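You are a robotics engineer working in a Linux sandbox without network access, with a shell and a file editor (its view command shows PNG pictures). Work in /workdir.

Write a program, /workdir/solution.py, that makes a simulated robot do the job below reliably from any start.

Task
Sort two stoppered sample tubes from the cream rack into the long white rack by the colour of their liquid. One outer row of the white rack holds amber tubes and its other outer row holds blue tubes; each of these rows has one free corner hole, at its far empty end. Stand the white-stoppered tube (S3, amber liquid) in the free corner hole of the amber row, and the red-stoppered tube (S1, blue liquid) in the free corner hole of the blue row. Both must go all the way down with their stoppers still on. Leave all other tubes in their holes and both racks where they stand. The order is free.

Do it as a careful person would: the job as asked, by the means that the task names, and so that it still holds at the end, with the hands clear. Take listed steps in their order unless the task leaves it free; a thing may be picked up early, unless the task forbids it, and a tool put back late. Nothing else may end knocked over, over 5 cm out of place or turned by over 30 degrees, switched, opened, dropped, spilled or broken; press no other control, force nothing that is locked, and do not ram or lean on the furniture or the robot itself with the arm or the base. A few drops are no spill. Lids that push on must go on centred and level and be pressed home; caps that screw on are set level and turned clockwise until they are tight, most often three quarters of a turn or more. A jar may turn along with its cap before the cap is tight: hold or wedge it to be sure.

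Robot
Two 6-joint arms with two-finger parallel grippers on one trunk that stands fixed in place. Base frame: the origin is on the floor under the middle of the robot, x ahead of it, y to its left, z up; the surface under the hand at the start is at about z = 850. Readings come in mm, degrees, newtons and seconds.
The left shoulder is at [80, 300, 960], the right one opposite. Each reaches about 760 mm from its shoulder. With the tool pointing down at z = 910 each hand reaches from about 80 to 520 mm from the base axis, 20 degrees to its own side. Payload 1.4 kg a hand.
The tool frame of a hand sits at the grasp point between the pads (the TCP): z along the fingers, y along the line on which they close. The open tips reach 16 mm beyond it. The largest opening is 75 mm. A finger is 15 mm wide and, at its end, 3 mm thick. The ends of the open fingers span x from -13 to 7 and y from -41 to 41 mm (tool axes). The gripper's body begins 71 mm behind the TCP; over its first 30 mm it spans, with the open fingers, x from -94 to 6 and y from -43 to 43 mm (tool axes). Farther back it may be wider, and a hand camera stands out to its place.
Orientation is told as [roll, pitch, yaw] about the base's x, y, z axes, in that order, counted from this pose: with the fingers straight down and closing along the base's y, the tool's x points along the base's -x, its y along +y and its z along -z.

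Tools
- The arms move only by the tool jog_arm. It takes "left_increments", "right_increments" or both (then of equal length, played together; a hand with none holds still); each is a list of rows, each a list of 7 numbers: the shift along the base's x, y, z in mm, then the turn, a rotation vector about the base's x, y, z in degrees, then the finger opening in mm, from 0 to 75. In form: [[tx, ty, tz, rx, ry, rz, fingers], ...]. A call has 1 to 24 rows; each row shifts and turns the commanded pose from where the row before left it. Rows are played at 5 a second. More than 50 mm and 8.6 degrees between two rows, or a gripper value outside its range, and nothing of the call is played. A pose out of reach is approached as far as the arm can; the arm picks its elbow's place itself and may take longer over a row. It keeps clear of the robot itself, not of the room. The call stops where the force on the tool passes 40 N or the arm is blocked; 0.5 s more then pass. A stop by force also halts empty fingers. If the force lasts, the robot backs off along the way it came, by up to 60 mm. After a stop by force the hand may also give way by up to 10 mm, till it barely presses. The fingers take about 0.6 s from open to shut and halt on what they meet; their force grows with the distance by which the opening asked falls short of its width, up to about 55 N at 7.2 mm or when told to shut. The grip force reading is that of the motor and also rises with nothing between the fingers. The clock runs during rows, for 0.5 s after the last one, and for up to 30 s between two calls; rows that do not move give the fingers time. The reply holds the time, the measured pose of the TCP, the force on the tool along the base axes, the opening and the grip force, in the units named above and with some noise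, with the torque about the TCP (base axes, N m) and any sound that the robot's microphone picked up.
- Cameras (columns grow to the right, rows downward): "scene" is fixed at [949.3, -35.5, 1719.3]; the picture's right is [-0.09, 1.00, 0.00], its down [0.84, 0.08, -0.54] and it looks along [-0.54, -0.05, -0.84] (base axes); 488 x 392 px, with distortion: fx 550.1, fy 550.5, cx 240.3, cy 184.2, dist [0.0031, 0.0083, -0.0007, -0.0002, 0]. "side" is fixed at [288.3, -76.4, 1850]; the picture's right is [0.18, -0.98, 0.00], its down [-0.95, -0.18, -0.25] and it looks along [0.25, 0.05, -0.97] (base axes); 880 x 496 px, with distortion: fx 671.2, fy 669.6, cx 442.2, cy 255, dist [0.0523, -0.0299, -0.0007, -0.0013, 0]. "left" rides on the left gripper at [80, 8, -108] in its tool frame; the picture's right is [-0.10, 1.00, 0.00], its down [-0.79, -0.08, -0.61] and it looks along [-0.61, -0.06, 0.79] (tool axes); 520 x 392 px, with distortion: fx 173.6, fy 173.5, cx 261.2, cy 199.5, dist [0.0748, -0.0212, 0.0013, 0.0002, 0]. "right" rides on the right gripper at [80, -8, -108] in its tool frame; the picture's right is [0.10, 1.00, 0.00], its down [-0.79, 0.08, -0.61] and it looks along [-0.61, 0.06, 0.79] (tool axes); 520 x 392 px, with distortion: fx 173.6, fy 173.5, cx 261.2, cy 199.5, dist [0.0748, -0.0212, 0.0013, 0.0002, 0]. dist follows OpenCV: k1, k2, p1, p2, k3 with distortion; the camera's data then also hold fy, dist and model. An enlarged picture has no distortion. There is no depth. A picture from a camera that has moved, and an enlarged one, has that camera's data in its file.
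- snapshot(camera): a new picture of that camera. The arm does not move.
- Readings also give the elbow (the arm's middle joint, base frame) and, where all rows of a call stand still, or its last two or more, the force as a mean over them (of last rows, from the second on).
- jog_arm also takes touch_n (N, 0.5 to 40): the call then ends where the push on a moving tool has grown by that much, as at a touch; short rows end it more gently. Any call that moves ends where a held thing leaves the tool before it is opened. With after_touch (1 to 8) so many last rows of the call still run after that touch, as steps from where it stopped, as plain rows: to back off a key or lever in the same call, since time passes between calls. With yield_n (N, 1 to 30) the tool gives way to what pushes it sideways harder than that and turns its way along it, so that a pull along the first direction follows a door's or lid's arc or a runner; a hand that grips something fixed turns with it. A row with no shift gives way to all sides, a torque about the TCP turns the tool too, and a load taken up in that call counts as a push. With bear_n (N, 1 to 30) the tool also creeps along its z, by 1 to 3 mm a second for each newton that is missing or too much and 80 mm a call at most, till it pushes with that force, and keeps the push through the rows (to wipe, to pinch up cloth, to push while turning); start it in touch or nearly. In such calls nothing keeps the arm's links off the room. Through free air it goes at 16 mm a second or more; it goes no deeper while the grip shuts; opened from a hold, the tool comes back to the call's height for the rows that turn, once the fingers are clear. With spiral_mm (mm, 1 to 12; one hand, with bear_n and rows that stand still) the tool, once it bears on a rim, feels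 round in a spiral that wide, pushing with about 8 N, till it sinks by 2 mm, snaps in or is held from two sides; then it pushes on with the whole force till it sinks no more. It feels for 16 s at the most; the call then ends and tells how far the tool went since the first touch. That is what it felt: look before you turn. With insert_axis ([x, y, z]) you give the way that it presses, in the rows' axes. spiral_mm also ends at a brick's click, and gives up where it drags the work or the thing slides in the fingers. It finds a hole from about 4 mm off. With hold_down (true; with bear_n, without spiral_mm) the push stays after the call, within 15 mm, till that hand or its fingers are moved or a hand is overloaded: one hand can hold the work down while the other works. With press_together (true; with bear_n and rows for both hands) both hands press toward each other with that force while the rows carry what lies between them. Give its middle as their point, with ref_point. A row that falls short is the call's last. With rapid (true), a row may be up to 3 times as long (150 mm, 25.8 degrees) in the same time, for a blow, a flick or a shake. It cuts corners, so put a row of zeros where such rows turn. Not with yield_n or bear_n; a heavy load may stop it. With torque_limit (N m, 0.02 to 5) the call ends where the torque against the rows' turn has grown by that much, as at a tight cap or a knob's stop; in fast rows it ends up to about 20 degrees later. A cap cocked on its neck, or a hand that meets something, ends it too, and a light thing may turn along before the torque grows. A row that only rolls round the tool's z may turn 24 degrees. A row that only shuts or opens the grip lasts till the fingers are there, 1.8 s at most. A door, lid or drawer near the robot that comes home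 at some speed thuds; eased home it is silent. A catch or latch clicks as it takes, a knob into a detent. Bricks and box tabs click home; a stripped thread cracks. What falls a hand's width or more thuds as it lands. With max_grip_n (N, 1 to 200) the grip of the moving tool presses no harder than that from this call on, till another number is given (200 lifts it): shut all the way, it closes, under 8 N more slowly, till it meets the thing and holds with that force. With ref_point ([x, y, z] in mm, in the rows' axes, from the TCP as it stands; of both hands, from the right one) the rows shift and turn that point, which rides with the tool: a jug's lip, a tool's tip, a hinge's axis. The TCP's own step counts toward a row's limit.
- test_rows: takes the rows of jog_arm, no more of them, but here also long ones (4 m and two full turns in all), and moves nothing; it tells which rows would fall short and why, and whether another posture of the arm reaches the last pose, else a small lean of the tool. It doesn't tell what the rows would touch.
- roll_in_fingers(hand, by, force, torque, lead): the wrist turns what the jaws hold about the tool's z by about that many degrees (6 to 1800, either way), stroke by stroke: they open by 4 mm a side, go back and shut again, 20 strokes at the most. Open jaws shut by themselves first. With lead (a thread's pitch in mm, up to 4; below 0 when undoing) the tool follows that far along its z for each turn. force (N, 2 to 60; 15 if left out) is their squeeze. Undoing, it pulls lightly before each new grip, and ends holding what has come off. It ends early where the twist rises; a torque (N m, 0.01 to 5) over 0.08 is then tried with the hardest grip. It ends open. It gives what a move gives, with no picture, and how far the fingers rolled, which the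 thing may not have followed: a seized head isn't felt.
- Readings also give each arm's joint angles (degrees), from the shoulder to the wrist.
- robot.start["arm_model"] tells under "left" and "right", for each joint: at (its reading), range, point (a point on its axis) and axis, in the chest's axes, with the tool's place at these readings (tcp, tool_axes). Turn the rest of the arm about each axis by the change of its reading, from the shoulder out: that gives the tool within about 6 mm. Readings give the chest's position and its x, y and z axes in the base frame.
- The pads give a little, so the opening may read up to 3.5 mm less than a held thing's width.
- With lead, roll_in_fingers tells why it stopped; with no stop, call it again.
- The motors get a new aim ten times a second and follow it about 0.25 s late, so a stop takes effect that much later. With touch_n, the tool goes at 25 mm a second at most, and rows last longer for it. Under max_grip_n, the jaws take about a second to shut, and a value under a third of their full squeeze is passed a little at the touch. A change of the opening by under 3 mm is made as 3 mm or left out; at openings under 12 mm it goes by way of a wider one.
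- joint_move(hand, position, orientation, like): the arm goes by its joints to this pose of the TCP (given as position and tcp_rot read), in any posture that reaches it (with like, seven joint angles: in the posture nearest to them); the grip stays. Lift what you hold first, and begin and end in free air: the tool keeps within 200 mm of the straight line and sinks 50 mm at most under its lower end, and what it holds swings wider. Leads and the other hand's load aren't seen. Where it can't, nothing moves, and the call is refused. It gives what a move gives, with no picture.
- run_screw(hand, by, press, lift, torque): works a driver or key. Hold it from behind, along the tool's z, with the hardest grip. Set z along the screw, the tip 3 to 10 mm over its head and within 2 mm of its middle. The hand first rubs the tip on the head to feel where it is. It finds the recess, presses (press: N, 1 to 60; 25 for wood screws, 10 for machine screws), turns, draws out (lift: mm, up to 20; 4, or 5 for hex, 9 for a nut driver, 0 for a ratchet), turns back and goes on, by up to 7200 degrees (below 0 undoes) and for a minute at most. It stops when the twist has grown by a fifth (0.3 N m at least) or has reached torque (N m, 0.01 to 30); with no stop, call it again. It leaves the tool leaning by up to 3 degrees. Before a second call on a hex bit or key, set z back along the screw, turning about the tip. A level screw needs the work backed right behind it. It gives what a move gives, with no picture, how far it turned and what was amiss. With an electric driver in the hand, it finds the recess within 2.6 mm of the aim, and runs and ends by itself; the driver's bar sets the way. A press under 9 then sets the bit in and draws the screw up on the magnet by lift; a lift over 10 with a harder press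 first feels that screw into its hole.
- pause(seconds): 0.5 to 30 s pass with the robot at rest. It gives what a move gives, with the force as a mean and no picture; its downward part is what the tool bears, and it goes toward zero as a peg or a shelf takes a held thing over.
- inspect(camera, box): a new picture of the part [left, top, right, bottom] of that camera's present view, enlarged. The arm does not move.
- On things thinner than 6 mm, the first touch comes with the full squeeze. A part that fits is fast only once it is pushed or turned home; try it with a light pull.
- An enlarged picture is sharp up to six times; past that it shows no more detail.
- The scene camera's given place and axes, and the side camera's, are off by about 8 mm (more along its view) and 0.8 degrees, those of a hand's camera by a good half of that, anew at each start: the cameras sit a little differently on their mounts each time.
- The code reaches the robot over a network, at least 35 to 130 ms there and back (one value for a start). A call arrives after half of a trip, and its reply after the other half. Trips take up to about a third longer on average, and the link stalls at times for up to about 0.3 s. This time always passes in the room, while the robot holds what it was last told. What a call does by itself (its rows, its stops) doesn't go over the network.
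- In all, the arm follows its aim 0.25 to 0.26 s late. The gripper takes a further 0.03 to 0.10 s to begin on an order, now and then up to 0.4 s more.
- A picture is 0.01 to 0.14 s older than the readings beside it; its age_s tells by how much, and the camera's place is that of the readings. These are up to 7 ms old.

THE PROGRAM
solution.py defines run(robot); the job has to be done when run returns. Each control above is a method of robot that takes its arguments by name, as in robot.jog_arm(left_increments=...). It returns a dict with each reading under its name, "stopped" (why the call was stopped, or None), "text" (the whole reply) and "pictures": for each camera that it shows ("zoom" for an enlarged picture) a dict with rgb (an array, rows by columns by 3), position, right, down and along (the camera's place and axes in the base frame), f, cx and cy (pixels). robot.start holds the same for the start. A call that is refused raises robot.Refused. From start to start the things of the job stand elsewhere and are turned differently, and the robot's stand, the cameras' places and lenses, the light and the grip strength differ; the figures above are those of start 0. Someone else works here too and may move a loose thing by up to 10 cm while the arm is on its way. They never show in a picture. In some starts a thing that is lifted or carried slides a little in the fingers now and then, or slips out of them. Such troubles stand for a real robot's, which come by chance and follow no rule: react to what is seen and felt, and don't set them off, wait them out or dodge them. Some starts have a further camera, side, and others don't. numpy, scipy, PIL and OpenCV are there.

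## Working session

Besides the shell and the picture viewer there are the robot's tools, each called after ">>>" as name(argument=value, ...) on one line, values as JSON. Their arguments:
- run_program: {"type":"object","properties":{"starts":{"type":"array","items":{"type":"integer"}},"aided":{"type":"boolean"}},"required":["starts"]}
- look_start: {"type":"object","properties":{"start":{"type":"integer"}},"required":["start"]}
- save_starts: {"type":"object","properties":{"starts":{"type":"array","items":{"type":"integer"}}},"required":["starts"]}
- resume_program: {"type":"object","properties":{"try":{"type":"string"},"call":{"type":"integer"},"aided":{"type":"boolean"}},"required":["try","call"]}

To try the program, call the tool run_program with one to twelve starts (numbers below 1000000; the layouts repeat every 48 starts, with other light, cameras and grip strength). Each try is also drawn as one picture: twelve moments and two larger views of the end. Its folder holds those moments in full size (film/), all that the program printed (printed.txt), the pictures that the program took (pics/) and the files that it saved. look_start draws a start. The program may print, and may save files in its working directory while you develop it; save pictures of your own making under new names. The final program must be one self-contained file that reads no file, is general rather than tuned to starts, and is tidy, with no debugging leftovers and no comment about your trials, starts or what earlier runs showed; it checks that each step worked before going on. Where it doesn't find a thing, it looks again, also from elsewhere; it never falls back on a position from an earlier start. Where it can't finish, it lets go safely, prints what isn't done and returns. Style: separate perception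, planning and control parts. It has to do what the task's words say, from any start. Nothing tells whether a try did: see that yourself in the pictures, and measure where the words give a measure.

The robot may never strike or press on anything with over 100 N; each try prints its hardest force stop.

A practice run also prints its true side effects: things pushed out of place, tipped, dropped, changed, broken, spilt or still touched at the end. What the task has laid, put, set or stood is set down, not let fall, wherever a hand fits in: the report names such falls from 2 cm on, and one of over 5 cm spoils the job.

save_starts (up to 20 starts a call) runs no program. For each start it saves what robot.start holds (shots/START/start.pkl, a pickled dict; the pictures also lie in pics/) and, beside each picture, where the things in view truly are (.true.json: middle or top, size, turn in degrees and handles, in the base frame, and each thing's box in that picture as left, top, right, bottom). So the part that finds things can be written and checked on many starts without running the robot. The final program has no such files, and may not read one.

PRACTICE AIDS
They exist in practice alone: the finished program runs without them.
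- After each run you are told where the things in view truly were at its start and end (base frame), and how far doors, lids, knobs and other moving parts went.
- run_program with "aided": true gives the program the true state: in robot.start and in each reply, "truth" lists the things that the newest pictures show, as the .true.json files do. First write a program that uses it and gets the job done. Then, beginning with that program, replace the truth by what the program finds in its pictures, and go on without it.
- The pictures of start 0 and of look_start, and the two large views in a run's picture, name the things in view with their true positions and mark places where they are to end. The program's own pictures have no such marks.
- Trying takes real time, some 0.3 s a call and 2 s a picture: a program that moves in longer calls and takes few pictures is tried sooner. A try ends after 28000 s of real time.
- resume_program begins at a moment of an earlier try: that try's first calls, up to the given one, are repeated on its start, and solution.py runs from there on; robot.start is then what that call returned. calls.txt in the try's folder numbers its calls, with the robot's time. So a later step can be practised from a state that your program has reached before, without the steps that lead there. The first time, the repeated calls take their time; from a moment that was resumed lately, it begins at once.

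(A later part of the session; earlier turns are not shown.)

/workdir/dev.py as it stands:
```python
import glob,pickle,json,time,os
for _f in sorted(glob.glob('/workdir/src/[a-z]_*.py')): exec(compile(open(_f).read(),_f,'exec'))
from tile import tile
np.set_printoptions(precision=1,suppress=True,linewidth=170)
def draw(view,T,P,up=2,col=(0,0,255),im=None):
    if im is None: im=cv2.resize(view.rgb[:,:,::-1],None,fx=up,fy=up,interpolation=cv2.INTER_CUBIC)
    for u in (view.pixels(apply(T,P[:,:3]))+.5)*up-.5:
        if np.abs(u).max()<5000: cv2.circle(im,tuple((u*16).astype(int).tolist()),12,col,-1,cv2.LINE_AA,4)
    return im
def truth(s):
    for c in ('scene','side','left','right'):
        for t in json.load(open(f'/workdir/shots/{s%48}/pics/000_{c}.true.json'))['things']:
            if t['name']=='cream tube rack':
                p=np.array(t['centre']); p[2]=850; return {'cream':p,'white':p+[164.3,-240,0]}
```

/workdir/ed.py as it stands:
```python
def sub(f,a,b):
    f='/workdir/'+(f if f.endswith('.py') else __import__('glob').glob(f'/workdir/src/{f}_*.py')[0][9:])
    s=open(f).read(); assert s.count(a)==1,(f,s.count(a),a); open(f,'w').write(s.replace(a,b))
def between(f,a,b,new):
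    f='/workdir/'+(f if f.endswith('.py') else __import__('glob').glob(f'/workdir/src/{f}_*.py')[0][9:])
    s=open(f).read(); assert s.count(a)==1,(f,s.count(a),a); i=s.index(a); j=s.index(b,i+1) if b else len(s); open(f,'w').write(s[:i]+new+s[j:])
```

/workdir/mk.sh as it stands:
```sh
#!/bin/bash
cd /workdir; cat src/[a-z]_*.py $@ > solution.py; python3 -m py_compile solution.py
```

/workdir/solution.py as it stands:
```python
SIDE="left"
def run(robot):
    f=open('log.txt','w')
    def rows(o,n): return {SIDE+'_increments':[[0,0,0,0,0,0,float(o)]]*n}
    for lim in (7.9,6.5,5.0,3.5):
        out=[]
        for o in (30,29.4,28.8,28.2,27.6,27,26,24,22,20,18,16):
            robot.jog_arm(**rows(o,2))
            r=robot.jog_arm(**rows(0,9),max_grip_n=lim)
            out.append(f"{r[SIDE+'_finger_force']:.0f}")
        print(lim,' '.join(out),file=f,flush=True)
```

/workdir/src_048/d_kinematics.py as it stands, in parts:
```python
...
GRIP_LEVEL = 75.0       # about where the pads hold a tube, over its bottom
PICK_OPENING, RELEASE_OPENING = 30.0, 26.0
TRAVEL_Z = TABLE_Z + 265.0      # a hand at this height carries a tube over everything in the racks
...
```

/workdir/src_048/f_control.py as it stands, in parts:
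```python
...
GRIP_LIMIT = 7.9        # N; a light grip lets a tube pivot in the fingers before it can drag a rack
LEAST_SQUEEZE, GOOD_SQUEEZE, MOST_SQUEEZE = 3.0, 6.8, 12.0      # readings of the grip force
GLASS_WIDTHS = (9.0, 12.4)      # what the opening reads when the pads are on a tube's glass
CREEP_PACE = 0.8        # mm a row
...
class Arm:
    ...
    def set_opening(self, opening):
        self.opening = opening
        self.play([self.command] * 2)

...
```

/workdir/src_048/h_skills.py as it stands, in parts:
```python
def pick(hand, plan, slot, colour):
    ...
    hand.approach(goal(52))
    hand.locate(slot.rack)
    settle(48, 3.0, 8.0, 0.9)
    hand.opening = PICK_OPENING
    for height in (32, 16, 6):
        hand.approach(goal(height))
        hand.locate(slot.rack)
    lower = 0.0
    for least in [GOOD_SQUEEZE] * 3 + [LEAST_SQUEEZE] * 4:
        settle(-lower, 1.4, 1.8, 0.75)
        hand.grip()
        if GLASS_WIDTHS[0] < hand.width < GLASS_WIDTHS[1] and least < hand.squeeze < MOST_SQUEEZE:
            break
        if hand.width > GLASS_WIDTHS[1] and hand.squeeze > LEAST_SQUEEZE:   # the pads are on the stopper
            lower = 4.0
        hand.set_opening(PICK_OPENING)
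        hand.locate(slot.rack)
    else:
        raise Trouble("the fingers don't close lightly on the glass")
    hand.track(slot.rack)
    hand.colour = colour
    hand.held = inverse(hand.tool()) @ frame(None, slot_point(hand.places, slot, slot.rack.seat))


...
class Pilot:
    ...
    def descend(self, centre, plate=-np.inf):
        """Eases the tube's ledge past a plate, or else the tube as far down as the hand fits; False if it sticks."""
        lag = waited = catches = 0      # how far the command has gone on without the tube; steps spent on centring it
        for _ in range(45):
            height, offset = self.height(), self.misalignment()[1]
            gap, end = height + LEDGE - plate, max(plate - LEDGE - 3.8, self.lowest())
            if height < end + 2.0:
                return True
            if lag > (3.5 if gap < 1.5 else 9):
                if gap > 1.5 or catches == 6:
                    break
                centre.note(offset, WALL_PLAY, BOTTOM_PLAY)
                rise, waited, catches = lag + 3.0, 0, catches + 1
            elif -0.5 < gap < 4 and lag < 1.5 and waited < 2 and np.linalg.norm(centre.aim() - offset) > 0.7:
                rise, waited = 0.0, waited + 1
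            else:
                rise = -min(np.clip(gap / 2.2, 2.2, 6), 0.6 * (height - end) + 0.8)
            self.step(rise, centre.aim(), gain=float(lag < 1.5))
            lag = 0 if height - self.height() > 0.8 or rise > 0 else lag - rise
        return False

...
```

```bash
cd /workdir && cat > e4.py <<'EOF'
from ed import *
sub('f','''LEAST_SQUEEZE, GOOD_SQUEEZE, MOST_SQUEEZE = 3.0, 6.8, 12.0      # readings of the grip force
''','''LEAST_SQUEEZES, MOST_SQUEEZE = (6.5,) * 4 + (5.0,) * 4 + (3.0,) * 4, 12.0     # grip readings to accept, grip by grip
''')
sub('d','PICK_OPENING, RELEASE_OPENING = 30.0, 26.0','PICK_OPENING, RELEASE_OPENING = 29.0, 26.0')
sub('h','''    for least in [GOOD_SQUEEZE] * 3 + [LEAST_SQUEEZE] * 4:
''','''    for attempt, least in enumerate(LEAST_SQUEEZES, 1):
''')
sub('h','hand.squeeze > LEAST_SQUEEZE:   #','hand.squeeze > LEAST_SQUEEZES[-1]:  #')
sub('h','''        hand.set_opening(PICK_OPENING)
''','''        hand.set_opening(PICK_OPENING - 1.2 * attempt % 3)      # how hard the jaws land depends on where they start
''')
sub('h','if lag > (3.5 if gap < 1.5 else 9):','if lag > (5.5 if gap < 1.5 else 9):')
EOF
python e4.py && ./mk.sh dbg.py && cat t12.py && python t12.py | cut -c1-130
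```

```text
from dev import *
import types
cream,white=cream_rack(),white_rack()
cream.tubes={(-13.,65.):116,(-13.,13.):116,(-13.,-65.):105,(13.,39.):105,(13.,-13.):105}
st=pickle.load(open('shots/0/start.pkl','rb'))
H=[types.SimpleNamespace(chain=Chain(st,h),camera_y=y,hand=h) for h,y in (('left',8),('right',-8))]
for s in (13,9,4,8,11,2,36,30,32,7,26,0,17,12,29,39,35,1,31,5,37,27):
    tr=truth(s); places={r:frame(None,tr[r.name]) for r in (cream,white)}; o=f'{s:2d}'; t=time.time()
    for col,hole in ((BLUE,(-13.,65.)),(AMBER,(-13.,13.))):
        for h in H:
            src,tg=Slot(cream,hole),Slot(white,white.goals[col]); p=plan_transfer(h,places,src,tg)
            if p:
                b=slot_point(places,src,5); g=grip_pose(h.chain,b,p.pitch,p.pick_turn); held=inverse(g)@frame(None,b)
                r=release_height(h.chain,h.camera_y,places,tg,held,p.place_turn); sp=h.chain.spare_reach(carry_pose(h.chain,slot_point(places,tg,111),held,p.place_turn))
                o+=f' | {h.hand[0]} c{p.cost:3.0f} p{p.pitch} {p.pick_turn:3d} {p.place_turn:3d} r{r:2.0f} room{clearance(g,gripper_points(30,h.camera_y),places,src):3.0f} sp{sp:3.0f}'
            else: o+=' | '+' '*39
    print(o,round(time.time()-t,1))
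13 | l c 14 p70   0  24 r13 room  8 sp152 | r c 39 p72 -24   0 r11 room -5 sp126 | l c 14 p72   0   0 r16 room  5 sp 26 | r c 13 p
 9 | l c 13 p70   0 -24 r11 room  8 sp120 | r c 26 p72 -24   0 r11 room -2 sp139 | l c 55 p76   0   8 r20 room  5 sp -5 | r c 11 p
 4 | l c 13 p70   0 -24 r11 room  8 sp 44 | r c 12 p72 -24   0 r11 room  4 sp130 |                                         | r c  
 8 | l c 13 p70   0 -24 r12 room  8 sp 81 | r c 16 p72 -24   0 r11 room  1 sp 99 |                                         | r c 1
11 | l c 10 p70   0  16 r13 room  8 sp114 | r c 23 p72 -24   0 r11 room -2 sp 71 | l c 53 p76   0   0 r20 room  6 sp -5 | r c 12 p
 2 | l c 10 p70   0  16 r13 room  8 sp124 | r c 29 p78 -24   0 r10 room -1 sp 75 | l c 32 p74   0   8 r17 room  7 sp  4 | r c 12 p
36 | l c  7 p70   0   8 r13 room  7 sp138 | r c 42 p80 -24   0 r 9 room -2 sp 65 | l c 18 p72   0   8 r15 room  7 sp 12 | r c 13 p
30 | l c  6 p70   0   0 r13 room  5 sp154 |                                         | l c  9 p68   0   8 r15 room  6 sp 29 | r c 4
32 | l c  6 p70   0   0 r13 room  5 sp157 |                                         | l c  8 p70   0   8 r14 room  6 sp 43 | r c 5
 7 | l c  6 p70   0   0 r13 room  5 sp162 |                                         | l c  8 p68   0   0 r15 room  5 sp 56 |      
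26 | l c  6 p70  -8   0 r13 room  5 sp163 |                                         | l c  8 p68   0   0 r15 room  4 sp 67 |      
 0 | l c 14 p70   0 -24 r12 room  8 sp 24 | r c 12 p70 -24   0 r13 room  5 sp 72 |                                         | r c  
17 | l c 18 p74   0 -24 r 9 room 11 sp 20 | r c 12 p70 -24   0 r13 room  5 sp 61 |                                         | r c  
12 | l c  7 p70   0   8 r13 room  8 sp 91 | r c 42 p80 -24   0 r10 room  1 sp 42 | l c 84 p80   0   0 r22 room  1 sp-11 | r c 13 p
29 | l c 10 p70   0  16 r13 room  8 sp 35 | r c 28 p80 -16   0 r 9 room -1 sp 32 |                                         | r c 1
39 | l c 10 p70   0  16 r13 room  8 sp 28 | r c 29 p80 -16   0 r 9 room -0 sp 24 |                                         | r c 1
35 | l c 64 p80   0  24 r 9 room  1 sp-12 | r c 12 p74 -16   0 r11 room  4 sp 22 |                                         | r c 2
 1 | l c 12 p74   0  16 r11 room 10 sp 24 | r c 46 p80 -16   0 r 9 room  1 sp  8 |                                         | r c 3
31 | l c  7 p72   0   8 r11 room  8 sp 25 |                                         |                                         | r 
 5 |                                         | r c 37 p80  -8   0 r 9 room  1 sp  3 |                                         | r 
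37 | l c 42 p78   0  16 r10 room  6 sp -5 |                                         |                                         |   
27 | l c 46 p80   0  16 r 9 room  1 sp -3 |                                         |                                         |   
```

>>> run_program(starts=[31,35,39,29,12,26,30,36,11,13,32,10])

```text
start 31: the program ran to its end; ended at 418 s after 401 calls; force stops 1, the hardest at 40 N; side effects: none; picture: runs/050_start31/film.png
truly, at the start (base frame, mm): sample tube middle [574.0, 254.0, 905.0], turned -90.0 degrees; white rack back row hole 15 top [784.0, -106.0, 887.0], turned -90.0 degrees; sample tube middle [574.0, 306.0, 905.0], turned -90.0 degrees; white rack front row hole 1 top [718.0, 106.0, 887.0], turned -90.0 degrees; tube stopper middle [574.0, 306.0, 957.0], turned -90.0 degrees; tube stopper middle [574.0, 254.0, 957.0], turned -90.0 degrees; cream tube rack middle [587.0, 240.0, 881.0], turned -90.0 degrees; glass test tube middle [599.0, 279.0, 905.0], turned -90.0 degrees; glass test tube middle [599.0, 228.0, 905.0], turned -90.0 degrees; blank tube middle [574.0, 176.0, 905.0], turned -90.0 degrees; controller power switch middle [637.0, -544.0, 913.0], turned to -9.0 degrees (shut -9.0, open 9.0); glass test tube middle [720.0, -106.0, 937.0], turned -90.0 degrees; glass test tube middle [720.0, -91.0, 937.0], turned -90.0 degrees; controller test button middle [635.0, -609.0, 909.0], slid to -0.0 (shut 0.0, open 2.0); vortex mixer speed dial middle [578.0, 648.0, 883.0], turned to 0.0 degrees (shut 0.0, open 140.0); glass test tube middle [720.0, -76.0, 937.0], turned -90.0 degrees
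truly, at the end (base frame, mm): sample tube middle [783.0, -106.0, 937.0], turned -129.0 degrees; white rack back row hole 15 top [784.0, -106.0, 887.0], turned -90.0 degrees; sample tube middle [719.0, 106.0, 937.0], turned -79.0 degrees; white rack front row hole 1 top [718.0, 106.0, 887.0], turned -90.0 degrees; controller power switch middle [637.0, -544.0, 913.0], turned to -9.0 degrees (shut -9.0, open 9.0); vortex mixer speed dial middle [578.0, 648.0, 883.0], turned to 0.0 degrees (shut 0.0, open 140.0); vortex mixer mode dial middle [578.0, 703.0, 883.0], turned to 50.0 degrees (shut 0.0, open 100.0); controller test button middle [635.0, -609.0, 909.0], slid to -0.0 (shut 0.0, open 2.0); vortex mixer cup middle [677.0, 675.0, 951.0], slid to -0.0 (shut 0.0, open 3.0); vortex mixer middle [665.0, 675.0, 893.0], turned -90.0 degrees; controller reset button middle [633.0, -654.0, 909.0], slid to -0.0 (shut 0.0, open 2.0); glass test tube middle [720.0, -106.0, 937.0], turned -90.0 degrees; colorimeter power switch middle [579.0, 830.0, 881.0], turned to -9.0 degrees (shut -9.0, open 9.0); colorimeter filter dial middle [614.0, 834.0, 921.0], turned to 0.0 degrees (shut 0.0, open 110.0); glass test tube middle [720.0, -91.0, 937.0], turned -90.0 degrees; glass test tube middle [599.0, 280.0, 905.0], turned -90.0 degrees
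truly, parts that move: controller power switch turns from -9 (shut) to 9 (open) degrees: -9 at the start, -9 to -9 on the way, -9 at the end; controller test button slides from 0 (shut) to 2 (open) mm: -0 at the start, -0 to -0 on the way, -0 at the end; vortex mixer speed dial turns from 0 (shut) to 140 (open) degrees: 0 at the start, 0 to 0 on the way, 0 at the end; vortex mixer mode dial turns from 0 (shut) to 100 (open) degrees: 50 at the start, 50 to 50 on the way, 50 at the end; vortex mixer cup slides from 0 (shut) to 3 (open) mm: -0 at the start, -0 to -0 on the way, -0 at the end; controller reset button slides from 0 (shut) to 2 (open) mm: -0 at the start, -0 to -0 on the way, -0 at the end; colorimeter power switch turns from -9 (shut) to 9 (open) degrees: -9 at the start, -9 to -9 on the way, -9 at the end; colorimeter filter dial turns from 0 (shut) to 110 (open) degrees: 0 at the start, 0 to 0 on the way, 0 at the end
neither hand reaches both holes
the right arm was stopped: stopped in row 1 (right hand): the force on the tool passed its limit at 40 N (the readings are from after the stop); the commanded pose is now the measured one
S1 (blue, red stopper) is in its hole
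S3 (amber, white stopper) is in its hole

start 35: the program ran to its end; ended at 363 s after 345 calls; force stops 0; side effects: none; picture: runs/050_start35/film.png
truly, at the start (base frame, mm): sample tube middle [567.0, 104.0, 905.0], turned -90.0 degrees; white rack back row hole 15 top [777.0, -256.0, 887.0], turned -90.0 degrees; sample tube middle [567.0, 156.0, 905.0], turned -90.0 degrees; white rack front row hole 1 top [711.0, -44.0, 887.0], turned -90.0 degrees; tube stopper middle [567.0, 156.0, 957.0], turned -90.0 degrees; glass test tube middle [592.0, 129.0, 905.0], turned -90.0 degrees; vortex mixer speed dial middle [578.0, 498.0, 883.0], turned to 0.0 degrees (shut 0.0, open 140.0); tube stopper middle [567.0, 104.0, 957.0], turned -90.0 degrees; cream tube rack middle [580.0, 90.0, 881.0], turned -90.0 degrees; glass test tube middle [592.0, 78.0, 905.0], turned -90.0 degrees; vortex mixer mode dial middle [578.0, 553.0, 883.0], turned to 50.0 degrees (shut 0.0, open 100.0); glass test tube middle [713.0, -256.0, 937.0], turned -90.0 degrees; blank tube middle [567.0, 26.0, 905.0], turned -90.0 degrees; glass test tube middle [713.0, -241.0, 937.0], turned -90.0 degrees; glass test tube middle [713.0, -226.0, 937.0], turned -90.0 degrees; glass test tube middle [713.0, -211.0, 937.0], turned -90.0 degrees
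truly, at the end (base frame, mm): sample tube middle [777.0, -257.0, 937.0], turned -124.0 degrees; white rack back row hole 15 top [777.0, -256.0, 887.0], turned -90.0 degrees; sample tube middle [711.0, -44.0, 937.0], turned -89.0 degrees; white rack front row hole 1 top [711.0, -44.0, 887.0], turned -90.0 degrees; vortex mixer mode dial middle [578.0, 553.0, 883.0], turned to 50.0 degrees (shut 0.0, open 100.0); vortex mixer speed dial middle [578.0, 498.0, 883.0], turned to 0.0 degrees (shut 0.0, open 140.0); colorimeter filter dial middle [614.0, 684.0, 921.0], turned to 0.0 degrees (shut 0.0, open 110.0); glass test tube middle [713.0, -256.0, 937.0], turned -90.0 degrees; vortex mixer cup middle [677.0, 525.0, 951.0], slid to -0.0 (shut 0.0, open 3.0); glass test tube middle [713.0, -241.0, 937.0], turned -90.0 degrees; glass test tube middle [713.0, -226.0, 937.0], turned -90.0 degrees; colorimeter read button middle [610.0, 739.0, 912.0], slid to -0.0 (shut 0.0, open 2.0); glass test tube middle [713.0, -211.0, 937.0], turned -90.0 degrees; tube stopper middle [778.0, -257.0, 989.0], turned -124.0 degrees; vortex mixer middle [665.0, 525.0, 893.0], turned -90.0 degrees; glass test tube middle [712.0, -195.0, 937.0], turned -90.0 degrees
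truly, parts that move: vortex mixer speed dial turns from 0 (shut) to 140 (open) degrees: 0 at the start, 0 to 0 on the way, 0 at the end; vortex mixer mode dial turns from 0 (shut) to 100 (open) degrees: 50 at the start, 50 to 50 on the way, 50 at the end; vortex mixer cup slides from 0 (shut) to 3 (open) mm: -0 at the start, -0 to -0 on the way, -0 at the end; colorimeter filter dial turns from 0 (shut) to 110 (open) degrees: 0 at the start, 0 to 0 on the way, 0 at the end; colorimeter read button slides from 0 (shut) to 2 (open) mm: -0 at the start, -0 to -0 on the way, -0 at the end; colorimeter zero button slides from 0 (shut) to 2 (open) mm: -0 at the start, -0 to -0 on the way, -0 at the end
S1 (blue, red stopper) is in its hole
S3 (amber, white stopper) is in its hole

start 39: the program ran to its end; ended at 184 s after 140 calls; force stops 0; side effects: spilled 21 ml or g; sample is still touched; sample/cap is still touched; something was spilt; picture: runs/050_start39/film.png
truly, at the start (base frame, mm): sample tube middle [539.0, 204.0, 905.0], turned -90.0 degrees; white rack back row hole 15 top [749.0, -156.0, 887.0], turned -90.0 degrees; sample tube middle [539.0, 256.0, 905.0], turned -90.0 degrees; white rack front row hole 1 top [683.0, 56.0, 887.0], turned -90.0 degrees; tube stopper middle [539.0, 256.0, 957.0], turned -90.0 degrees; glass test tube middle [564.0, 229.0, 905.0], turned -90.0 degrees; tube stopper middle [539.0, 204.0, 957.0], turned -90.0 degrees; cream tube rack middle [552.0, 190.0, 881.0], turned -90.0 degrees; glass test tube middle [564.0, 178.0, 905.0], turned -90.0 degrees; blank tube middle [539.0, 126.0, 905.0], turned -90.0 degrees; glass test tube middle [685.0, -156.0, 937.0], turned -90.0 degrees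; glass test tube middle [685.0, -141.0, 937.0], turned -90.0 degrees; glass test tube middle [685.0, -126.0, 937.0], turned -90.0 degrees; glass test tube middle [685.0, -111.0, 937.0], turned -90.0 degrees; glass test tube middle [684.0, -95.0, 937.0], turned -90.0 degrees; glass test tube middle [684.0, -80.0, 937.0], turned -90.0 degrees
truly, at the end (base frame, mm): sample tube middle [539.0, 203.0, 905.0], turned -90.0 degrees; white rack back row hole 15 top [744.0, -146.0, 887.0], turned -87.0 degrees; sample tube middle [393.0, 595.0, 1084.0], turned -33.0 degrees; white rack front row hole 1 top [666.0, 62.0, 887.0], turned -87.0 degrees; tube stopper middle [385.0, 586.0, 1134.0], turned -33.0 degrees; glass test tube middle [674.0, -57.0, 937.0], turned -68.0 degrees; glass test tube middle [674.0, -71.0, 937.0], turned -105.0 degrees; glass test tube middle [676.0, -88.0, 938.0], turned -87.0 degrees; glass test tube middle [676.0, -101.0, 937.0], turned -86.0 degrees; glass test tube middle [677.0, -118.0, 937.0], turned -68.0 degrees; glass test tube middle [677.0, -132.0, 937.0], turned -86.0 degrees; glass test tube middle [679.0, -150.0, 937.0], turned -97.0 degrees; blank tube middle [539.0, 125.0, 905.0], turned -90.0 degrees; tube stopper middle [538.0, 203.0, 957.0], turned -90.0 degrees; glass test tube middle [737.0, -41.0, 938.0], turned -105.0 degrees; glass test tube middle [737.0, -27.0, 937.0], turned 3.0 degrees
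truly, parts that move: vortex mixer speed dial turns from 0 (shut) to 140 (open) degrees: 0 at the start, 0 to 0 on the way, 0 at the end; vortex mixer mode dial turns from 0 (shut) to 100 (open) degrees: 50 at the start, 50 to 50 on the way, 50 at the end; controller power switch turns from -9 (shut) to 9 (open) degrees: -9 at the start, -9 to -9 on the way, -9 at the end; vortex mixer cup slides from 0 (shut) to 3 (open) mm: -0 at the start, -0 to -0 on the way, -0 at the end; colorimeter filter dial turns from 0 (shut) to 110 (open) degrees: 0 at the start, 0 to 0 on the way, 0 at the end
the two cameras don't agree on the tube
the two cameras don't agree on the tube
    if len(BAD)>1: raise SystemError('blow-up?')
                   ^^^^^^^^^^^^^^^^^^^^^^^^^^^^^
SystemError: blow-up?

start 29: the program ran to its end; ended at 315 s after 326 calls; force stops 0; side effects: none; picture: runs/050_start29/film.png
truly, at the start (base frame, mm): sample tube middle [530.0, 204.0, 905.0], turned -90.0 degrees; white rack back row hole 15 top [739.0, -156.0, 887.0], turned -90.0 degrees; sample tube middle [530.0, 256.0, 905.0], turned -90.0 degrees; white rack front row hole 1 top [673.0, 56.0, 887.0], turned -90.0 degrees; tube stopper middle [530.0, 256.0, 957.0], turned -90.0 degrees; glass test tube middle [555.0, 229.0, 905.0], turned -90.0 degrees; tube stopper middle [530.0, 204.0, 957.0], turned -90.0 degrees; cream tube rack middle [543.0, 190.0, 881.0], turned -90.0 degrees; glass test tube middle [555.0, 178.0, 905.0], turned -90.0 degrees; blank tube middle [530.0, 126.0, 905.0], turned -90.0 degrees; glass test tube middle [675.0, -156.0, 937.0], turned -90.0 degrees; glass test tube middle [675.0, -141.0, 937.0], turned -90.0 degrees; glass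 test tube middle [675.0, -126.0, 937.0], turned -90.0 degrees; glass test tube middle [675.0, -111.0, 937.0], turned -90.0 degrees; glass test tube middle [674.0, -95.0, 937.0], turned -90.0 degrees; vortex mixer speed dial middle [578.0, 598.0, 883.0], turned to 0.0 degrees (shut 0.0, open 140.0)
truly, at the end (base frame, mm): sample tube middle [739.0, -157.0, 937.0], turned -122.0 degrees; white rack back row hole 15 top [739.0, -156.0, 887.0], turned -90.0 degrees; sample tube middle [673.0, 57.0, 937.0], turned -84.0 degrees; white rack front row hole 1 top [673.0, 56.0, 887.0], turned -90.0 degrees; vortex mixer speed dial middle [578.0, 598.0, 883.0], turned to 0.0 degrees (shut 0.0, open 140.0); vortex mixer mode dial middle [578.0, 653.0, 883.0], turned to 50.0 degrees (shut 0.0, open 100.0); controller power switch middle [637.0, -594.0, 913.0], turned to -9.0 degrees (shut -9.0, open 9.0); glass test tube middle [675.0, -156.0, 937.0], turned -90.0 degrees; vortex mixer cup middle [677.0, 625.0, 951.0], slid to -0.0 (shut 0.0, open 3.0); glass test tube middle [675.0, -141.0, 937.0], turned -90.0 degrees; tube stopper middle [739.0, -158.0, 989.0], turned -122.0 degrees; glass test tube middle [675.0, -126.0, 937.0], turned -90.0 degrees; vortex mixer middle [665.0, 625.0, 893.0], turned -90.0 degrees; glass test tube middle [675.0, -111.0, 937.0], turned -90.0 degrees; colorimeter filter dial middle [614.0, 784.0, 921.0], turned to 0.0 degrees (shut 0.0, open 110.0); glass test tube middle [674.0, -95.0, 937.0], turned -90.0 degrees
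truly, parts that move: vortex mixer speed dial turns from 0 (shut) to 140 (open) degrees: 0 at the start, 0 to 0 on the way, 0 at the end; vortex mixer cup slides from 0 (shut) to 3 (open) mm: -0 at the start, -0 to -0 on the way, -0 at the end; controller power switch turns from -9 (shut) to 9 (open) degrees: -9 at the start, -9 to -9 on the way, -9 at the end; colorimeter filter dial turns from 0 (shut) to 110 (open) degrees: 0 at the start, 0 to 0 on the way, 0 at the end; vortex mixer mode dial turns from 0 (shut) to 100 (open) degrees: 50 at the start, 50 to 50 on the way, 50 at the end
S1 (blue, red stopper) is in its hole
S3 (amber, white stopper) is in its hole

start 12: the program ran to its end; ended at 356 s after 342 calls; force stops 0; side effects: none; picture: runs/050_start12/film.png
truly, at the start (base frame, mm): sample tube middle [487.0, 251.0, 905.0], turned -90.0 degrees; white rack back row hole 15 top [697.0, -109.0, 887.0], turned -90.0 degrees; sample tube middle [487.0, 303.0, 905.0], turned -90.0 degrees; white rack front row hole 1 top [631.0, 103.0, 887.0], turned -90.0 degrees; tube stopper middle [487.0, 303.0, 957.0], turned -90.0 degrees; tube stopper middle [487.0, 251.0, 957.0], turned -90.0 degrees; cream tube rack middle [500.0, 237.0, 881.0], turned -90.0 degrees; glass test tube middle [512.0, 276.0, 905.0], turned -90.0 degrees; glass test tube middle [512.0, 225.0, 905.0], turned -90.0 degrees; blank tube middle [487.0, 173.0, 905.0], turned -90.0 degrees; glass test tube middle [633.0, -109.0, 937.0], turned -90.0 degrees; glass test tube middle [633.0, -94.0, 937.0], turned -90.0 degrees; glass test tube middle [633.0, -79.0, 937.0], turned -90.0 degrees; glass test tube middle [633.0, -64.0, 937.0], turned -90.0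 degrees; glass test tube middle [632.0, -48.0, 937.0], turned -90.0 degrees; glass test tube middle [632.0, -33.0, 937.0], turned -90.0 degrees
truly, at the end (base frame, mm): sample tube middle [697.0, -109.0, 937.0], turned -108.0 degrees; white rack back row hole 15 top [697.0, -109.0, 887.0], turned -90.0 degrees; sample tube middle [632.0, 103.0, 937.0], turned -102.0 degrees; white rack front row hole 1 top [632.0, 103.0, 887.0], turned -90.0 degrees; vortex mixer speed dial middle [628.0, 598.0, 883.0], turned to 0.0 degrees (shut 0.0, open 140.0); vortex mixer mode dial middle [628.0, 653.0, 883.0], turned to 50.0 degrees (shut 0.0, open 100.0); glass test tube middle [633.0, -109.0, 937.0], turned -90.0 degrees; tube stopper middle [697.0, -107.0, 989.0], turned -108.0 degrees; controller power switch middle [687.0, -594.0, 913.0], turned to -9.0 degrees (shut -9.0, open 9.0); glass test tube middle [633.0, -94.0, 937.0], turned -90.0 degrees; glass test tube middle [633.0, -79.0, 937.0], turned -90.0 degrees; vortex mixer cup middle [727.0, 625.0, 951.0], slid to -0.0 (shut 0.0, open 3.0); glass test tube middle [511.0, 277.0, 905.0], turned -90.0 degrees; glass test tube middle [633.0, -64.0, 937.0], turned -90.0 degrees; colorimeter power switch middle [629.0, 780.0, 881.0], turned to -9.0 degrees (shut -9.0, open 9.0); glass test tube middle [633.0, -48.0, 937.0], turned -90.0 degrees
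truly, parts that move: vortex mixer speed dial turns from 0 (shut) to 140 (open) degrees: 0 at the start, 0 to 0 on the way, 0 at the end; vortex mixer mode dial turns from 0 (shut) to 100 (open) degrees: 50 at the start, 50 to 50 on the way, 50 at the end; vortex mixer cup slides from 0 (shut) to 3 (open) mm: -0 at the start, -0 to -0 on the way, -0 at the end; controller power switch turns from -9 (shut) to 9 (open) degrees: -9 at the start, -9 to -9 on the way, -9 at the end; colorimeter power switch turns from -9 (shut) to 9 (open) degrees: -9 at the start, -9 to -9 on the way, -9 at the end
S1 (blue, red stopper) is in its hole
S3 (amber, white stopper) is in its hole

start 26: the program ran to its end; ended at 352 s after 343 calls; force stops 0; side effects: none; picture: runs/050_start26/film.png
truly, at the start (base frame, mm): sample tube middle [437.0, 437.0, 905.0], turned -90.0 degrees; white rack back row hole 15 top [647.0, 77.0, 887.0], turned -90.0 degrees; sample tube middle [437.0, 489.0, 905.0], turned -90.0 degrees; white rack front row hole 1 top [581.0, 289.0, 887.0], turned -90.0 degrees; tube stopper middle [437.0, 489.0, 957.0], turned -90.0 degrees; glass test tube middle [462.0, 462.0, 905.0], turned -90.0 degrees; tube stopper middle [437.0, 437.0, 957.0], turned -90.0 degrees; cream tube rack middle [450.0, 423.0, 881.0], turned -90.0 degrees; glass test tube middle [462.0, 411.0, 905.0], turned -90.0 degrees; controller power switch middle [637.0, -544.0, 913.0], turned to -9.0 degrees (shut -9.0, open 9.0); blank tube middle [437.0, 359.0, 905.0], turned -90.0 degrees; vortex mixer speed dial middle [578.0, 648.0, 883.0], turned to 0.0 degrees (shut 0.0, open 140.0); controller test button middle [635.0, -609.0, 909.0], slid to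 -0.0 (shut 0.0, open 2.0); vortex mixer mode dial middle [578.0, 703.0, 883.0], turned to 50.0 degrees (shut 0.0, open 100.0); glass test tube middle [583.0, 77.0, 937.0], turned -90.0 degrees; controller reset button middle [633.0, -654.0, 909.0], slid to -0.0 (shut 0.0, open 2.0)
truly, at the end (base frame, mm): sample tube middle [646.0, 77.0, 937.0], turned -132.0 degrees; white rack back row hole 15 top [647.0, 77.0, 887.0], turned -90.0 degrees; sample tube middle [581.0, 290.0, 937.0], turned -112.0 degrees; white rack front row hole 1 top [581.0, 289.0, 887.0], turned -90.0 degrees; glass test tube middle [462.0, 464.0, 905.0], turned -90.0 degrees; glass test tube middle [462.0, 413.0, 905.0], turned -90.0 degrees; cream tube rack middle [450.0, 425.0, 881.0], turned -90.0 degrees; blank tube middle [437.0, 361.0, 905.0], turned -90.0 degrees; vortex mixer speed dial middle [578.0, 648.0, 883.0], turned to 0.0 degrees (shut 0.0, open 140.0); controller power switch middle [637.0, -544.0, 913.0], turned to -9.0 degrees (shut -9.0, open 9.0); vortex mixer mode dial middle [578.0, 703.0, 883.0], turned to 50.0 degrees (shut 0.0, open 100.0); vortex mixer cup middle [677.0, 675.0, 951.0], slid to -0.0 (shut 0.0, open 3.0); tube stopper middle [580.0, 290.0, 989.0], turned -112.0 degrees; controller test button middle [635.0, -609.0, 909.0], slid to -0.0 (shut 0.0, open 2.0); vortex mixer middle [665.0, 675.0, 893.0], turned -90.0 degrees; controller reset button middle [633.0, -654.0, 909.0], slid to -0.0 (shut 0.0, open 2.0)
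truly, parts that move: controller power switch turns from -9 (shut) to 9 (open) degrees: -9 at the start, -9 to -9 on the way, -9 at the end; vortex mixer speed dial turns from 0 (shut) to 140 (open) degrees: 0 at the start, 0 to 0 on the way, 0 at the end; controller test button slides from 0 (shut) to 2 (open) mm: -0 at the start, -0 to -0 on the way, -0 at the end; vortex mixer mode dial turns from 0 (shut) to 100 (open) degrees: 50 at the start, 50 to 50 on the way, 50 at the end; controller reset button slides from 0 (shut) to 2 (open) mm: -0 at the start, -0 to -0 on the way, -0 at the end; vortex mixer cup slides from 0 (shut) to 3 (open) mm: -0 at the start, -0 to -0 on the way, -0 at the end; colorimeter power switch turns from -9 (shut) to 9 (open) degrees: -9 at the start, -9 to -9 on the way, -9 at the end; colorimeter filter dial turns from 0 (shut) to 110 (open) degrees: 0 at the start, 0 to 0 on the way, 0 at the end
S1 (blue, red stopper) is in its hole
S3 (amber, white stopper) is in its hole

start 30: the program ran to its end; ended at 290 s after 302 calls; force stops 0; side effects: none; picture: runs/050_start30/film.png
truly, at the start (base frame, mm): sample tube middle [437.0, 339.0, 905.0], turned -90.0 degrees; white rack back row hole 15 top [647.0, -21.0, 887.0], turned -90.0 degrees; sample tube middle [437.0, 391.0, 905.0], turned -90.0 degrees; white rack front row hole 1 top [581.0, 191.0, 887.0], turned -90.0 degrees; tube stopper middle [437.0, 391.0, 957.0], turned -90.0 degrees; glass test tube middle [583.0, -21.0, 937.0], turned -90.0 degrees; glass test tube middle [462.0, 364.0, 905.0], turned -90.0 degrees; glass test tube middle [583.0, -6.0, 937.0], turned -90.0 degrees; tube stopper middle [437.0, 339.0, 957.0], turned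 -90.0 degrees; vortex mixer speed dial middle [578.0, 598.0, 883.0], turned to 0.0 degrees (shut 0.0, open 140.0); vortex mixer mode dial middle [578.0, 653.0, 883.0], turned to 50.0 degrees (shut 0.0, open 100.0); cream tube rack middle [450.0, 325.0, 881.0], turned -90.0 degrees; glass test tube middle [583.0, 9.0, 937.0], turned -90.0 degrees; glass test tube middle [583.0, 24.0, 937.0], turned -90.0 degrees; glass test tube middle [462.0, 313.0, 905.0], turned -90.0 degrees; controller power switch middle [637.0, -594.0, 913.0], turned to -9.0 degrees (shut -9.0, open 9.0)
truly, at the end (base frame, mm): sample tube middle [646.0, -22.0, 937.0], turned -119.0 degrees; white rack back row hole 15 top [647.0, -21.0, 887.0], turned -90.0 degrees; sample tube middle [581.0, 191.0, 937.0], turned -117.0 degrees; white rack front row hole 1 top [581.0, 191.0, 887.0], turned -90.0 degrees; vortex mixer speed dial middle [578.0, 598.0, 883.0], turned to 0.0 degrees (shut 0.0, open 140.0); glass test tube middle [461.0, 364.0, 905.0], turned -90.0 degrees; vortex mixer mode dial middle [578.0, 653.0, 883.0], turned to 50.0 degrees (shut 0.0, open 100.0); vortex mixer cup middle [677.0, 625.0, 951.0], slid to -0.0 (shut 0.0, open 3.0); glass test tube middle [461.0, 313.0, 905.0], turned -90.0 degrees; cream tube rack middle [449.0, 325.0, 881.0], turned -90.0 degrees; controller power switch middle [637.0, -594.0, 913.0], turned to -9.0 degrees (shut -9.0, open 9.0); vortex mixer middle [665.0, 625.0, 893.0], turned -90.0 degrees; colorimeter filter dial middle [614.0, 784.0, 921.0], turned to 0.0 degrees (shut 0.0, open 110.0); blank tube middle [437.0, 260.0, 905.0], turned -90.0 degrees; controller test button middle [635.0, -659.0, 909.0], slid to -0.0 (shut 0.0, open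 2.0); colorimeter read button middle [610.0, 839.0, 912.0], slid to -0.0 (shut 0.0, open 2.0)
truly, parts that move: vortex mixer speed dial turns from 0 (shut) to 140 (open) degrees: 0 at the start, 0 to 0 on the way, 0 at the end; vortex mixer mode dial turns from 0 (shut) to 100 (open) degrees: 50 at the start, 50 to 50 on the way, 50 at the end; controller power switch turns from -9 (shut) to 9 (open) degrees: -9 at the start, -9 to -9 on the way, -9 at the end; vortex mixer cup slides from 0 (shut) to 3 (open) mm: -0 at the start, -0 to -0 on the way, -0 at the end; colorimeter power switch turns from -9 (shut) to 9 (open) degrees: -9 at the start, -9 to -9 on the way, -9 at the end; colorimeter filter dial turns from 0 (shut) to 110 (open) degrees: 0 at the start, 0 to 0 on the way, 0 at the end; colorimeter read button slides from 0 (shut) to 2 (open) mm: -0 at the start, -0 to -0 on the way, -0 at the end; controller test button slides from 0 (shut) to 2 (open) mm: -0 at the start, -0 to -0 on the way, -0 at the end
S1 (blue, red stopper) is in its hole
S3 (amber, white stopper) is in its hole

start 36: the program ran to its end; ended at 445 s after 430 calls; force stops 0; side effects: none; picture: runs/050_start36/film.png
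truly, at the start (base frame, mm): sample tube middle [437.0, 276.0, 905.0], turned -90.0 degrees; white rack back row hole 15 top [647.0, -84.0, 887.0], turned -90.0 degrees; sample tube middle [437.0, 328.0, 905.0], turned -90.0 degrees; white rack front row hole 1 top [581.0, 128.0, 887.0], turned -90.0 degrees; cream tube rack middle [450.0, 262.0, 881.0], turned -90.0 degrees; tube stopper middle [437.0, 276.0, 957.0], turned -90.0 degrees; tube stopper middle [437.0, 328.0, 957.0], turned -90.0 degrees; glass test tube middle [462.0, 301.0, 905.0], turned -90.0 degrees; glass test tube middle [462.0, 250.0, 905.0], turned -90.0 degrees; blank tube middle [437.0, 198.0, 905.0], turned -90.0 degrees; glass test tube middle [583.0, -84.0, 937.0], turned -90.0 degrees; glass test tube middle [583.0, -69.0, 937.0], turned -90.0 degrees; glass test tube middle [583.0, -54.0, 937.0], turned -90.0 degrees; glass test tube middle [583.0, -39.0, 937.0], turned -90.0 degrees; glass test tube middle [582.0, -23.0, 937.0], turned -90.0 degrees; glass test tube middle [582.0, -8.0, 937.0], turned -90.0 degrees
truly, at the end (base frame, mm): sample tube middle [647.0, -84.0, 937.0], turned -104.0 degrees; white rack back row hole 15 top [647.0, -84.0, 887.0], turned -90.0 degrees; sample tube middle [582.0, 128.0, 937.0], turned -118.0 degrees; white rack front row hole 1 top [581.0, 128.0, 887.0], turned -90.0 degrees; vortex mixer speed dial middle [578.0, 598.0, 883.0], turned to 0.0 degrees (shut 0.0, open 140.0); controller power switch middle [637.0, -594.0, 913.0], turned to -9.0 degrees (shut -9.0, open 9.0); vortex mixer mode dial middle [578.0, 653.0, 883.0], turned to 50.0 degrees (shut 0.0, open 100.0); glass test tube middle [583.0, -84.0, 937.0], turned -90.0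 degrees; tube stopper middle [648.0, -84.0, 989.0], turned -104.0 degrees; vortex mixer cup middle [677.0, 625.0, 951.0], slid to -0.0 (shut 0.0, open 3.0); glass test tube middle [583.0, -69.0, 937.0], turned -90.0 degrees; glass test tube middle [462.0, 301.0, 905.0], turned -90.0 degrees; controller test button middle [635.0, -659.0, 909.0], slid to -0.0 (shut 0.0, open 2.0); glass test tube middle [583.0, -54.0, 937.0], turned -90.0 degrees; vortex mixer middle [665.0, 625.0, 893.0], turned -90.0 degrees; colorimeter filter dial middle [614.0, 784.0, 921.0], turned to 0.0 degrees (shut 0.0, open 110.0)
truly, parts that move: vortex mixer speed dial turns from 0 (shut) to 140 (open) degrees: 0 at the start, 0 to 0 on the way, 0 at the end; vortex mixer mode dial turns from 0 (shut) to 100 (open) degrees: 50 at the start, 50 to 50 on the way, 50 at the end; vortex mixer cup slides from 0 (shut) to 3 (open) mm: -0 at the start, -0 to -0 on the way, -0 at the end; controller power switch turns from -9 (shut) to 9 (open) degrees: -9 at the start, -9 to -9 on the way, -9 at the end; controller test button slides from 0 (shut) to 2 (open) mm: -0 at the start, -0 to -0 on the way, -0 at the end; colorimeter filter dial turns from 0 (shut) to 110 (open) degrees: 0 at the start, 0 to 0 on the way, 0 at the end
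the left camera doesn't see the white rack where it should be
the left camera doesn't see the white rack where it should be
S1 (blue, red stopper) is in its hole
S3 (amber, white stopper) is in its hole

start 11: the program ran to its end; ended at 300 s after 313 calls; force stops 0; side effects: none; picture: runs/050_start11/film.png
truly, at the start (base frame, mm): sample tube middle [437.0, 215.0, 905.0], turned -90.0 degrees; white rack back row hole 15 top [647.0, -146.0, 887.0], turned -90.0 degrees; sample tube middle [437.0, 267.0, 905.0], turned -90.0 degrees; white rack front row hole 1 top [581.0, 66.0, 887.0], turned -90.0 degrees; tube stopper middle [437.0, 267.0, 957.0], turned -90.0 degrees; glass test tube middle [462.0, 240.0, 905.0], turned -90.0 degrees; tube stopper middle [437.0, 215.0, 957.0], turned -90.0 degrees; cream tube rack middle [450.0, 201.0, 881.0], turned -90.0 degrees; glass test tube middle [462.0, 189.0, 905.0], turned -90.0 degrees; blank tube middle [437.0, 137.0, 905.0], turned -90.0 degrees; glass test tube middle [583.0, -146.0, 937.0], turned -90.0 degrees; glass test tube middle [583.0, -131.0, 937.0], turned -90.0 degrees; glass test tube middle [583.0, -116.0, 937.0], turned -90.0 degrees; glass test tube middle [583.0, -101.0, 937.0], turned -90.0 degrees; glass test tube middle [582.0, -85.0, 937.0], turned -90.0 degrees; glass test tube middle [582.0, -70.0, 937.0], turned -90.0 degrees
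truly, at the end (base frame, mm): sample tube middle [647.0, -147.0, 937.0], turned -113.0 degrees; white rack back row hole 15 top [647.0, -146.0, 887.0], turned -90.0 degrees; sample tube middle [582.0, 66.0, 937.0], turned -82.0 degrees; white rack front row hole 1 top [581.0, 66.0, 887.0], turned -90.0 degrees; vortex mixer speed dial middle [578.0, 548.0, 883.0], turned to 0.0 degrees (shut 0.0, open 140.0); vortex mixer mode dial middle [578.0, 603.0, 883.0], turned to 50.0 degrees (shut 0.0, open 100.0); tube stopper middle [648.0, -148.0, 989.0], turned -113.0 degrees; glass test tube middle [583.0, -146.0, 937.0], turned -90.0 degrees; glass test tube middle [583.0, -131.0, 937.0], turned -90.0 degrees; vortex mixer cup middle [677.0, 575.0, 951.0], slid to -0.0 (shut 0.0, open 3.0); glass test tube middle [583.0, -116.0, 937.0], turned -90.0 degrees; colorimeter filter dial middle [614.0, 734.0, 921.0], turned to 0.0 degrees (shut 0.0, open 110.0); colorimeter power switch middle [579.0, 730.0, 881.0], turned to -9.0 degrees (shut -9.0, open 9.0); glass test tube middle [583.0, -101.0, 937.0], turned -90.0 degrees; vortex mixer middle [665.0, 575.0, 893.0], turned -90.0 degrees; glass test tube middle [582.0, -85.0, 937.0], turned -90.0 degrees
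truly, parts that move: vortex mixer speed dial turns from 0 (shut) to 140 (open) degrees: 0 at the start, 0 to 0 on the way, 0 at the end; vortex mixer mode dial turns from 0 (shut) to 100 (open) degrees: 50 at the start, 50 to 50 on the way, 50 at the end; vortex mixer cup slides from 0 (shut) to 3 (open) mm: -0 at the start, -0 to -0 on the way, -0 at the end; colorimeter filter dial turns from 0 (shut) to 110 (open) degrees: 0 at the start, 0 to 0 on the way, 0 at the end; colorimeter power switch turns from -9 (shut) to 9 (open) degrees: -9 at the start, -9 to -9 on the way, -9 at the end
S1 (blue, red stopper) is in its hole
S3 (amber, white stopper) is in its hole

start 13: the program ran to its end; ended at 297 s after 284 calls; force stops 0; side effects: none; picture: runs/050_start13/film.png
truly, at the start (base frame, mm): sample tube middle [366.0, 204.0, 905.0], turned -90.0 degrees; white rack back row hole 15 top [575.0, -156.0, 887.0], turned -90.0 degrees; sample tube middle [366.0, 256.0, 905.0], turned -90.0 degrees; white rack front row hole 1 top [509.0, 56.0, 887.0], turned -90.0 degrees; glass test tube middle [391.0, 229.0, 905.0], turned -90.0 degrees; tube stopper middle [366.0, 256.0, 957.0], turned -90.0 degrees; glass test tube middle [391.0, 178.0, 905.0], turned -90.0 degrees; cream tube rack middle [379.0, 190.0, 881.0], turned -90.0 degrees; tube stopper middle [366.0, 204.0, 957.0], turned -90.0 degrees; glass test tube middle [511.0, -156.0, 937.0], turned -90.0 degrees; glass test tube middle [511.0, -141.0, 937.0], turned -90.0 degrees; glass test tube middle [511.0, -126.0, 937.0], turned -90.0 degrees; blank tube middle [366.0, 126.0, 905.0], turned -90.0 degrees; glass test tube middle [511.0, -111.0, 937.0], turned -90.0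 degrees; glass test tube middle [510.0, -95.0, 937.0], turned -90.0 degrees; glass test tube middle [510.0, -80.0, 937.0], turned -90.0 degrees
truly, at the end (base frame, mm): sample tube middle [574.0, -156.0, 937.0], turned -125.0 degrees; white rack back row hole 15 top [575.0, -156.0, 887.0], turned -90.0 degrees; sample tube middle [509.0, 56.0, 937.0], turned -101.0 degrees; white rack front row hole 1 top [509.0, 56.0, 887.0], turned -90.0 degrees; tube stopper middle [574.0, -156.0, 989.0], turned -125.0 degrees; glass test tube middle [511.0, -156.0, 937.0], turned -90.0 degrees; glass test tube middle [511.0, -141.0, 937.0], turned -90.0 degrees; glass test tube middle [511.0, -126.0, 937.0], turned -90.0 degrees; vortex mixer speed dial middle [578.0, 598.0, 883.0], turned to 0.0 degrees (shut 0.0, open 140.0); glass test tube middle [511.0, -111.0, 937.0], turned -90.0 degrees; vortex mixer mode dial middle [578.0, 653.0, 883.0], turned to 50.0 degrees (shut 0.0, open 100.0); glass test tube middle [510.0, -95.0, 937.0], turned -90.0 degrees; glass test tube middle [510.0, -80.0, 937.0], turned -90.0 degrees; controller power switch middle [637.0, -594.0, 913.0], turned to -9.0 degrees (shut -9.0, open 9.0); vortex mixer cup middle [677.0, 625.0, 951.0], slid to -0.0 (shut 0.0, open 3.0); glass test tube middle [510.0, -65.0, 937.0], turned -90.0 degrees
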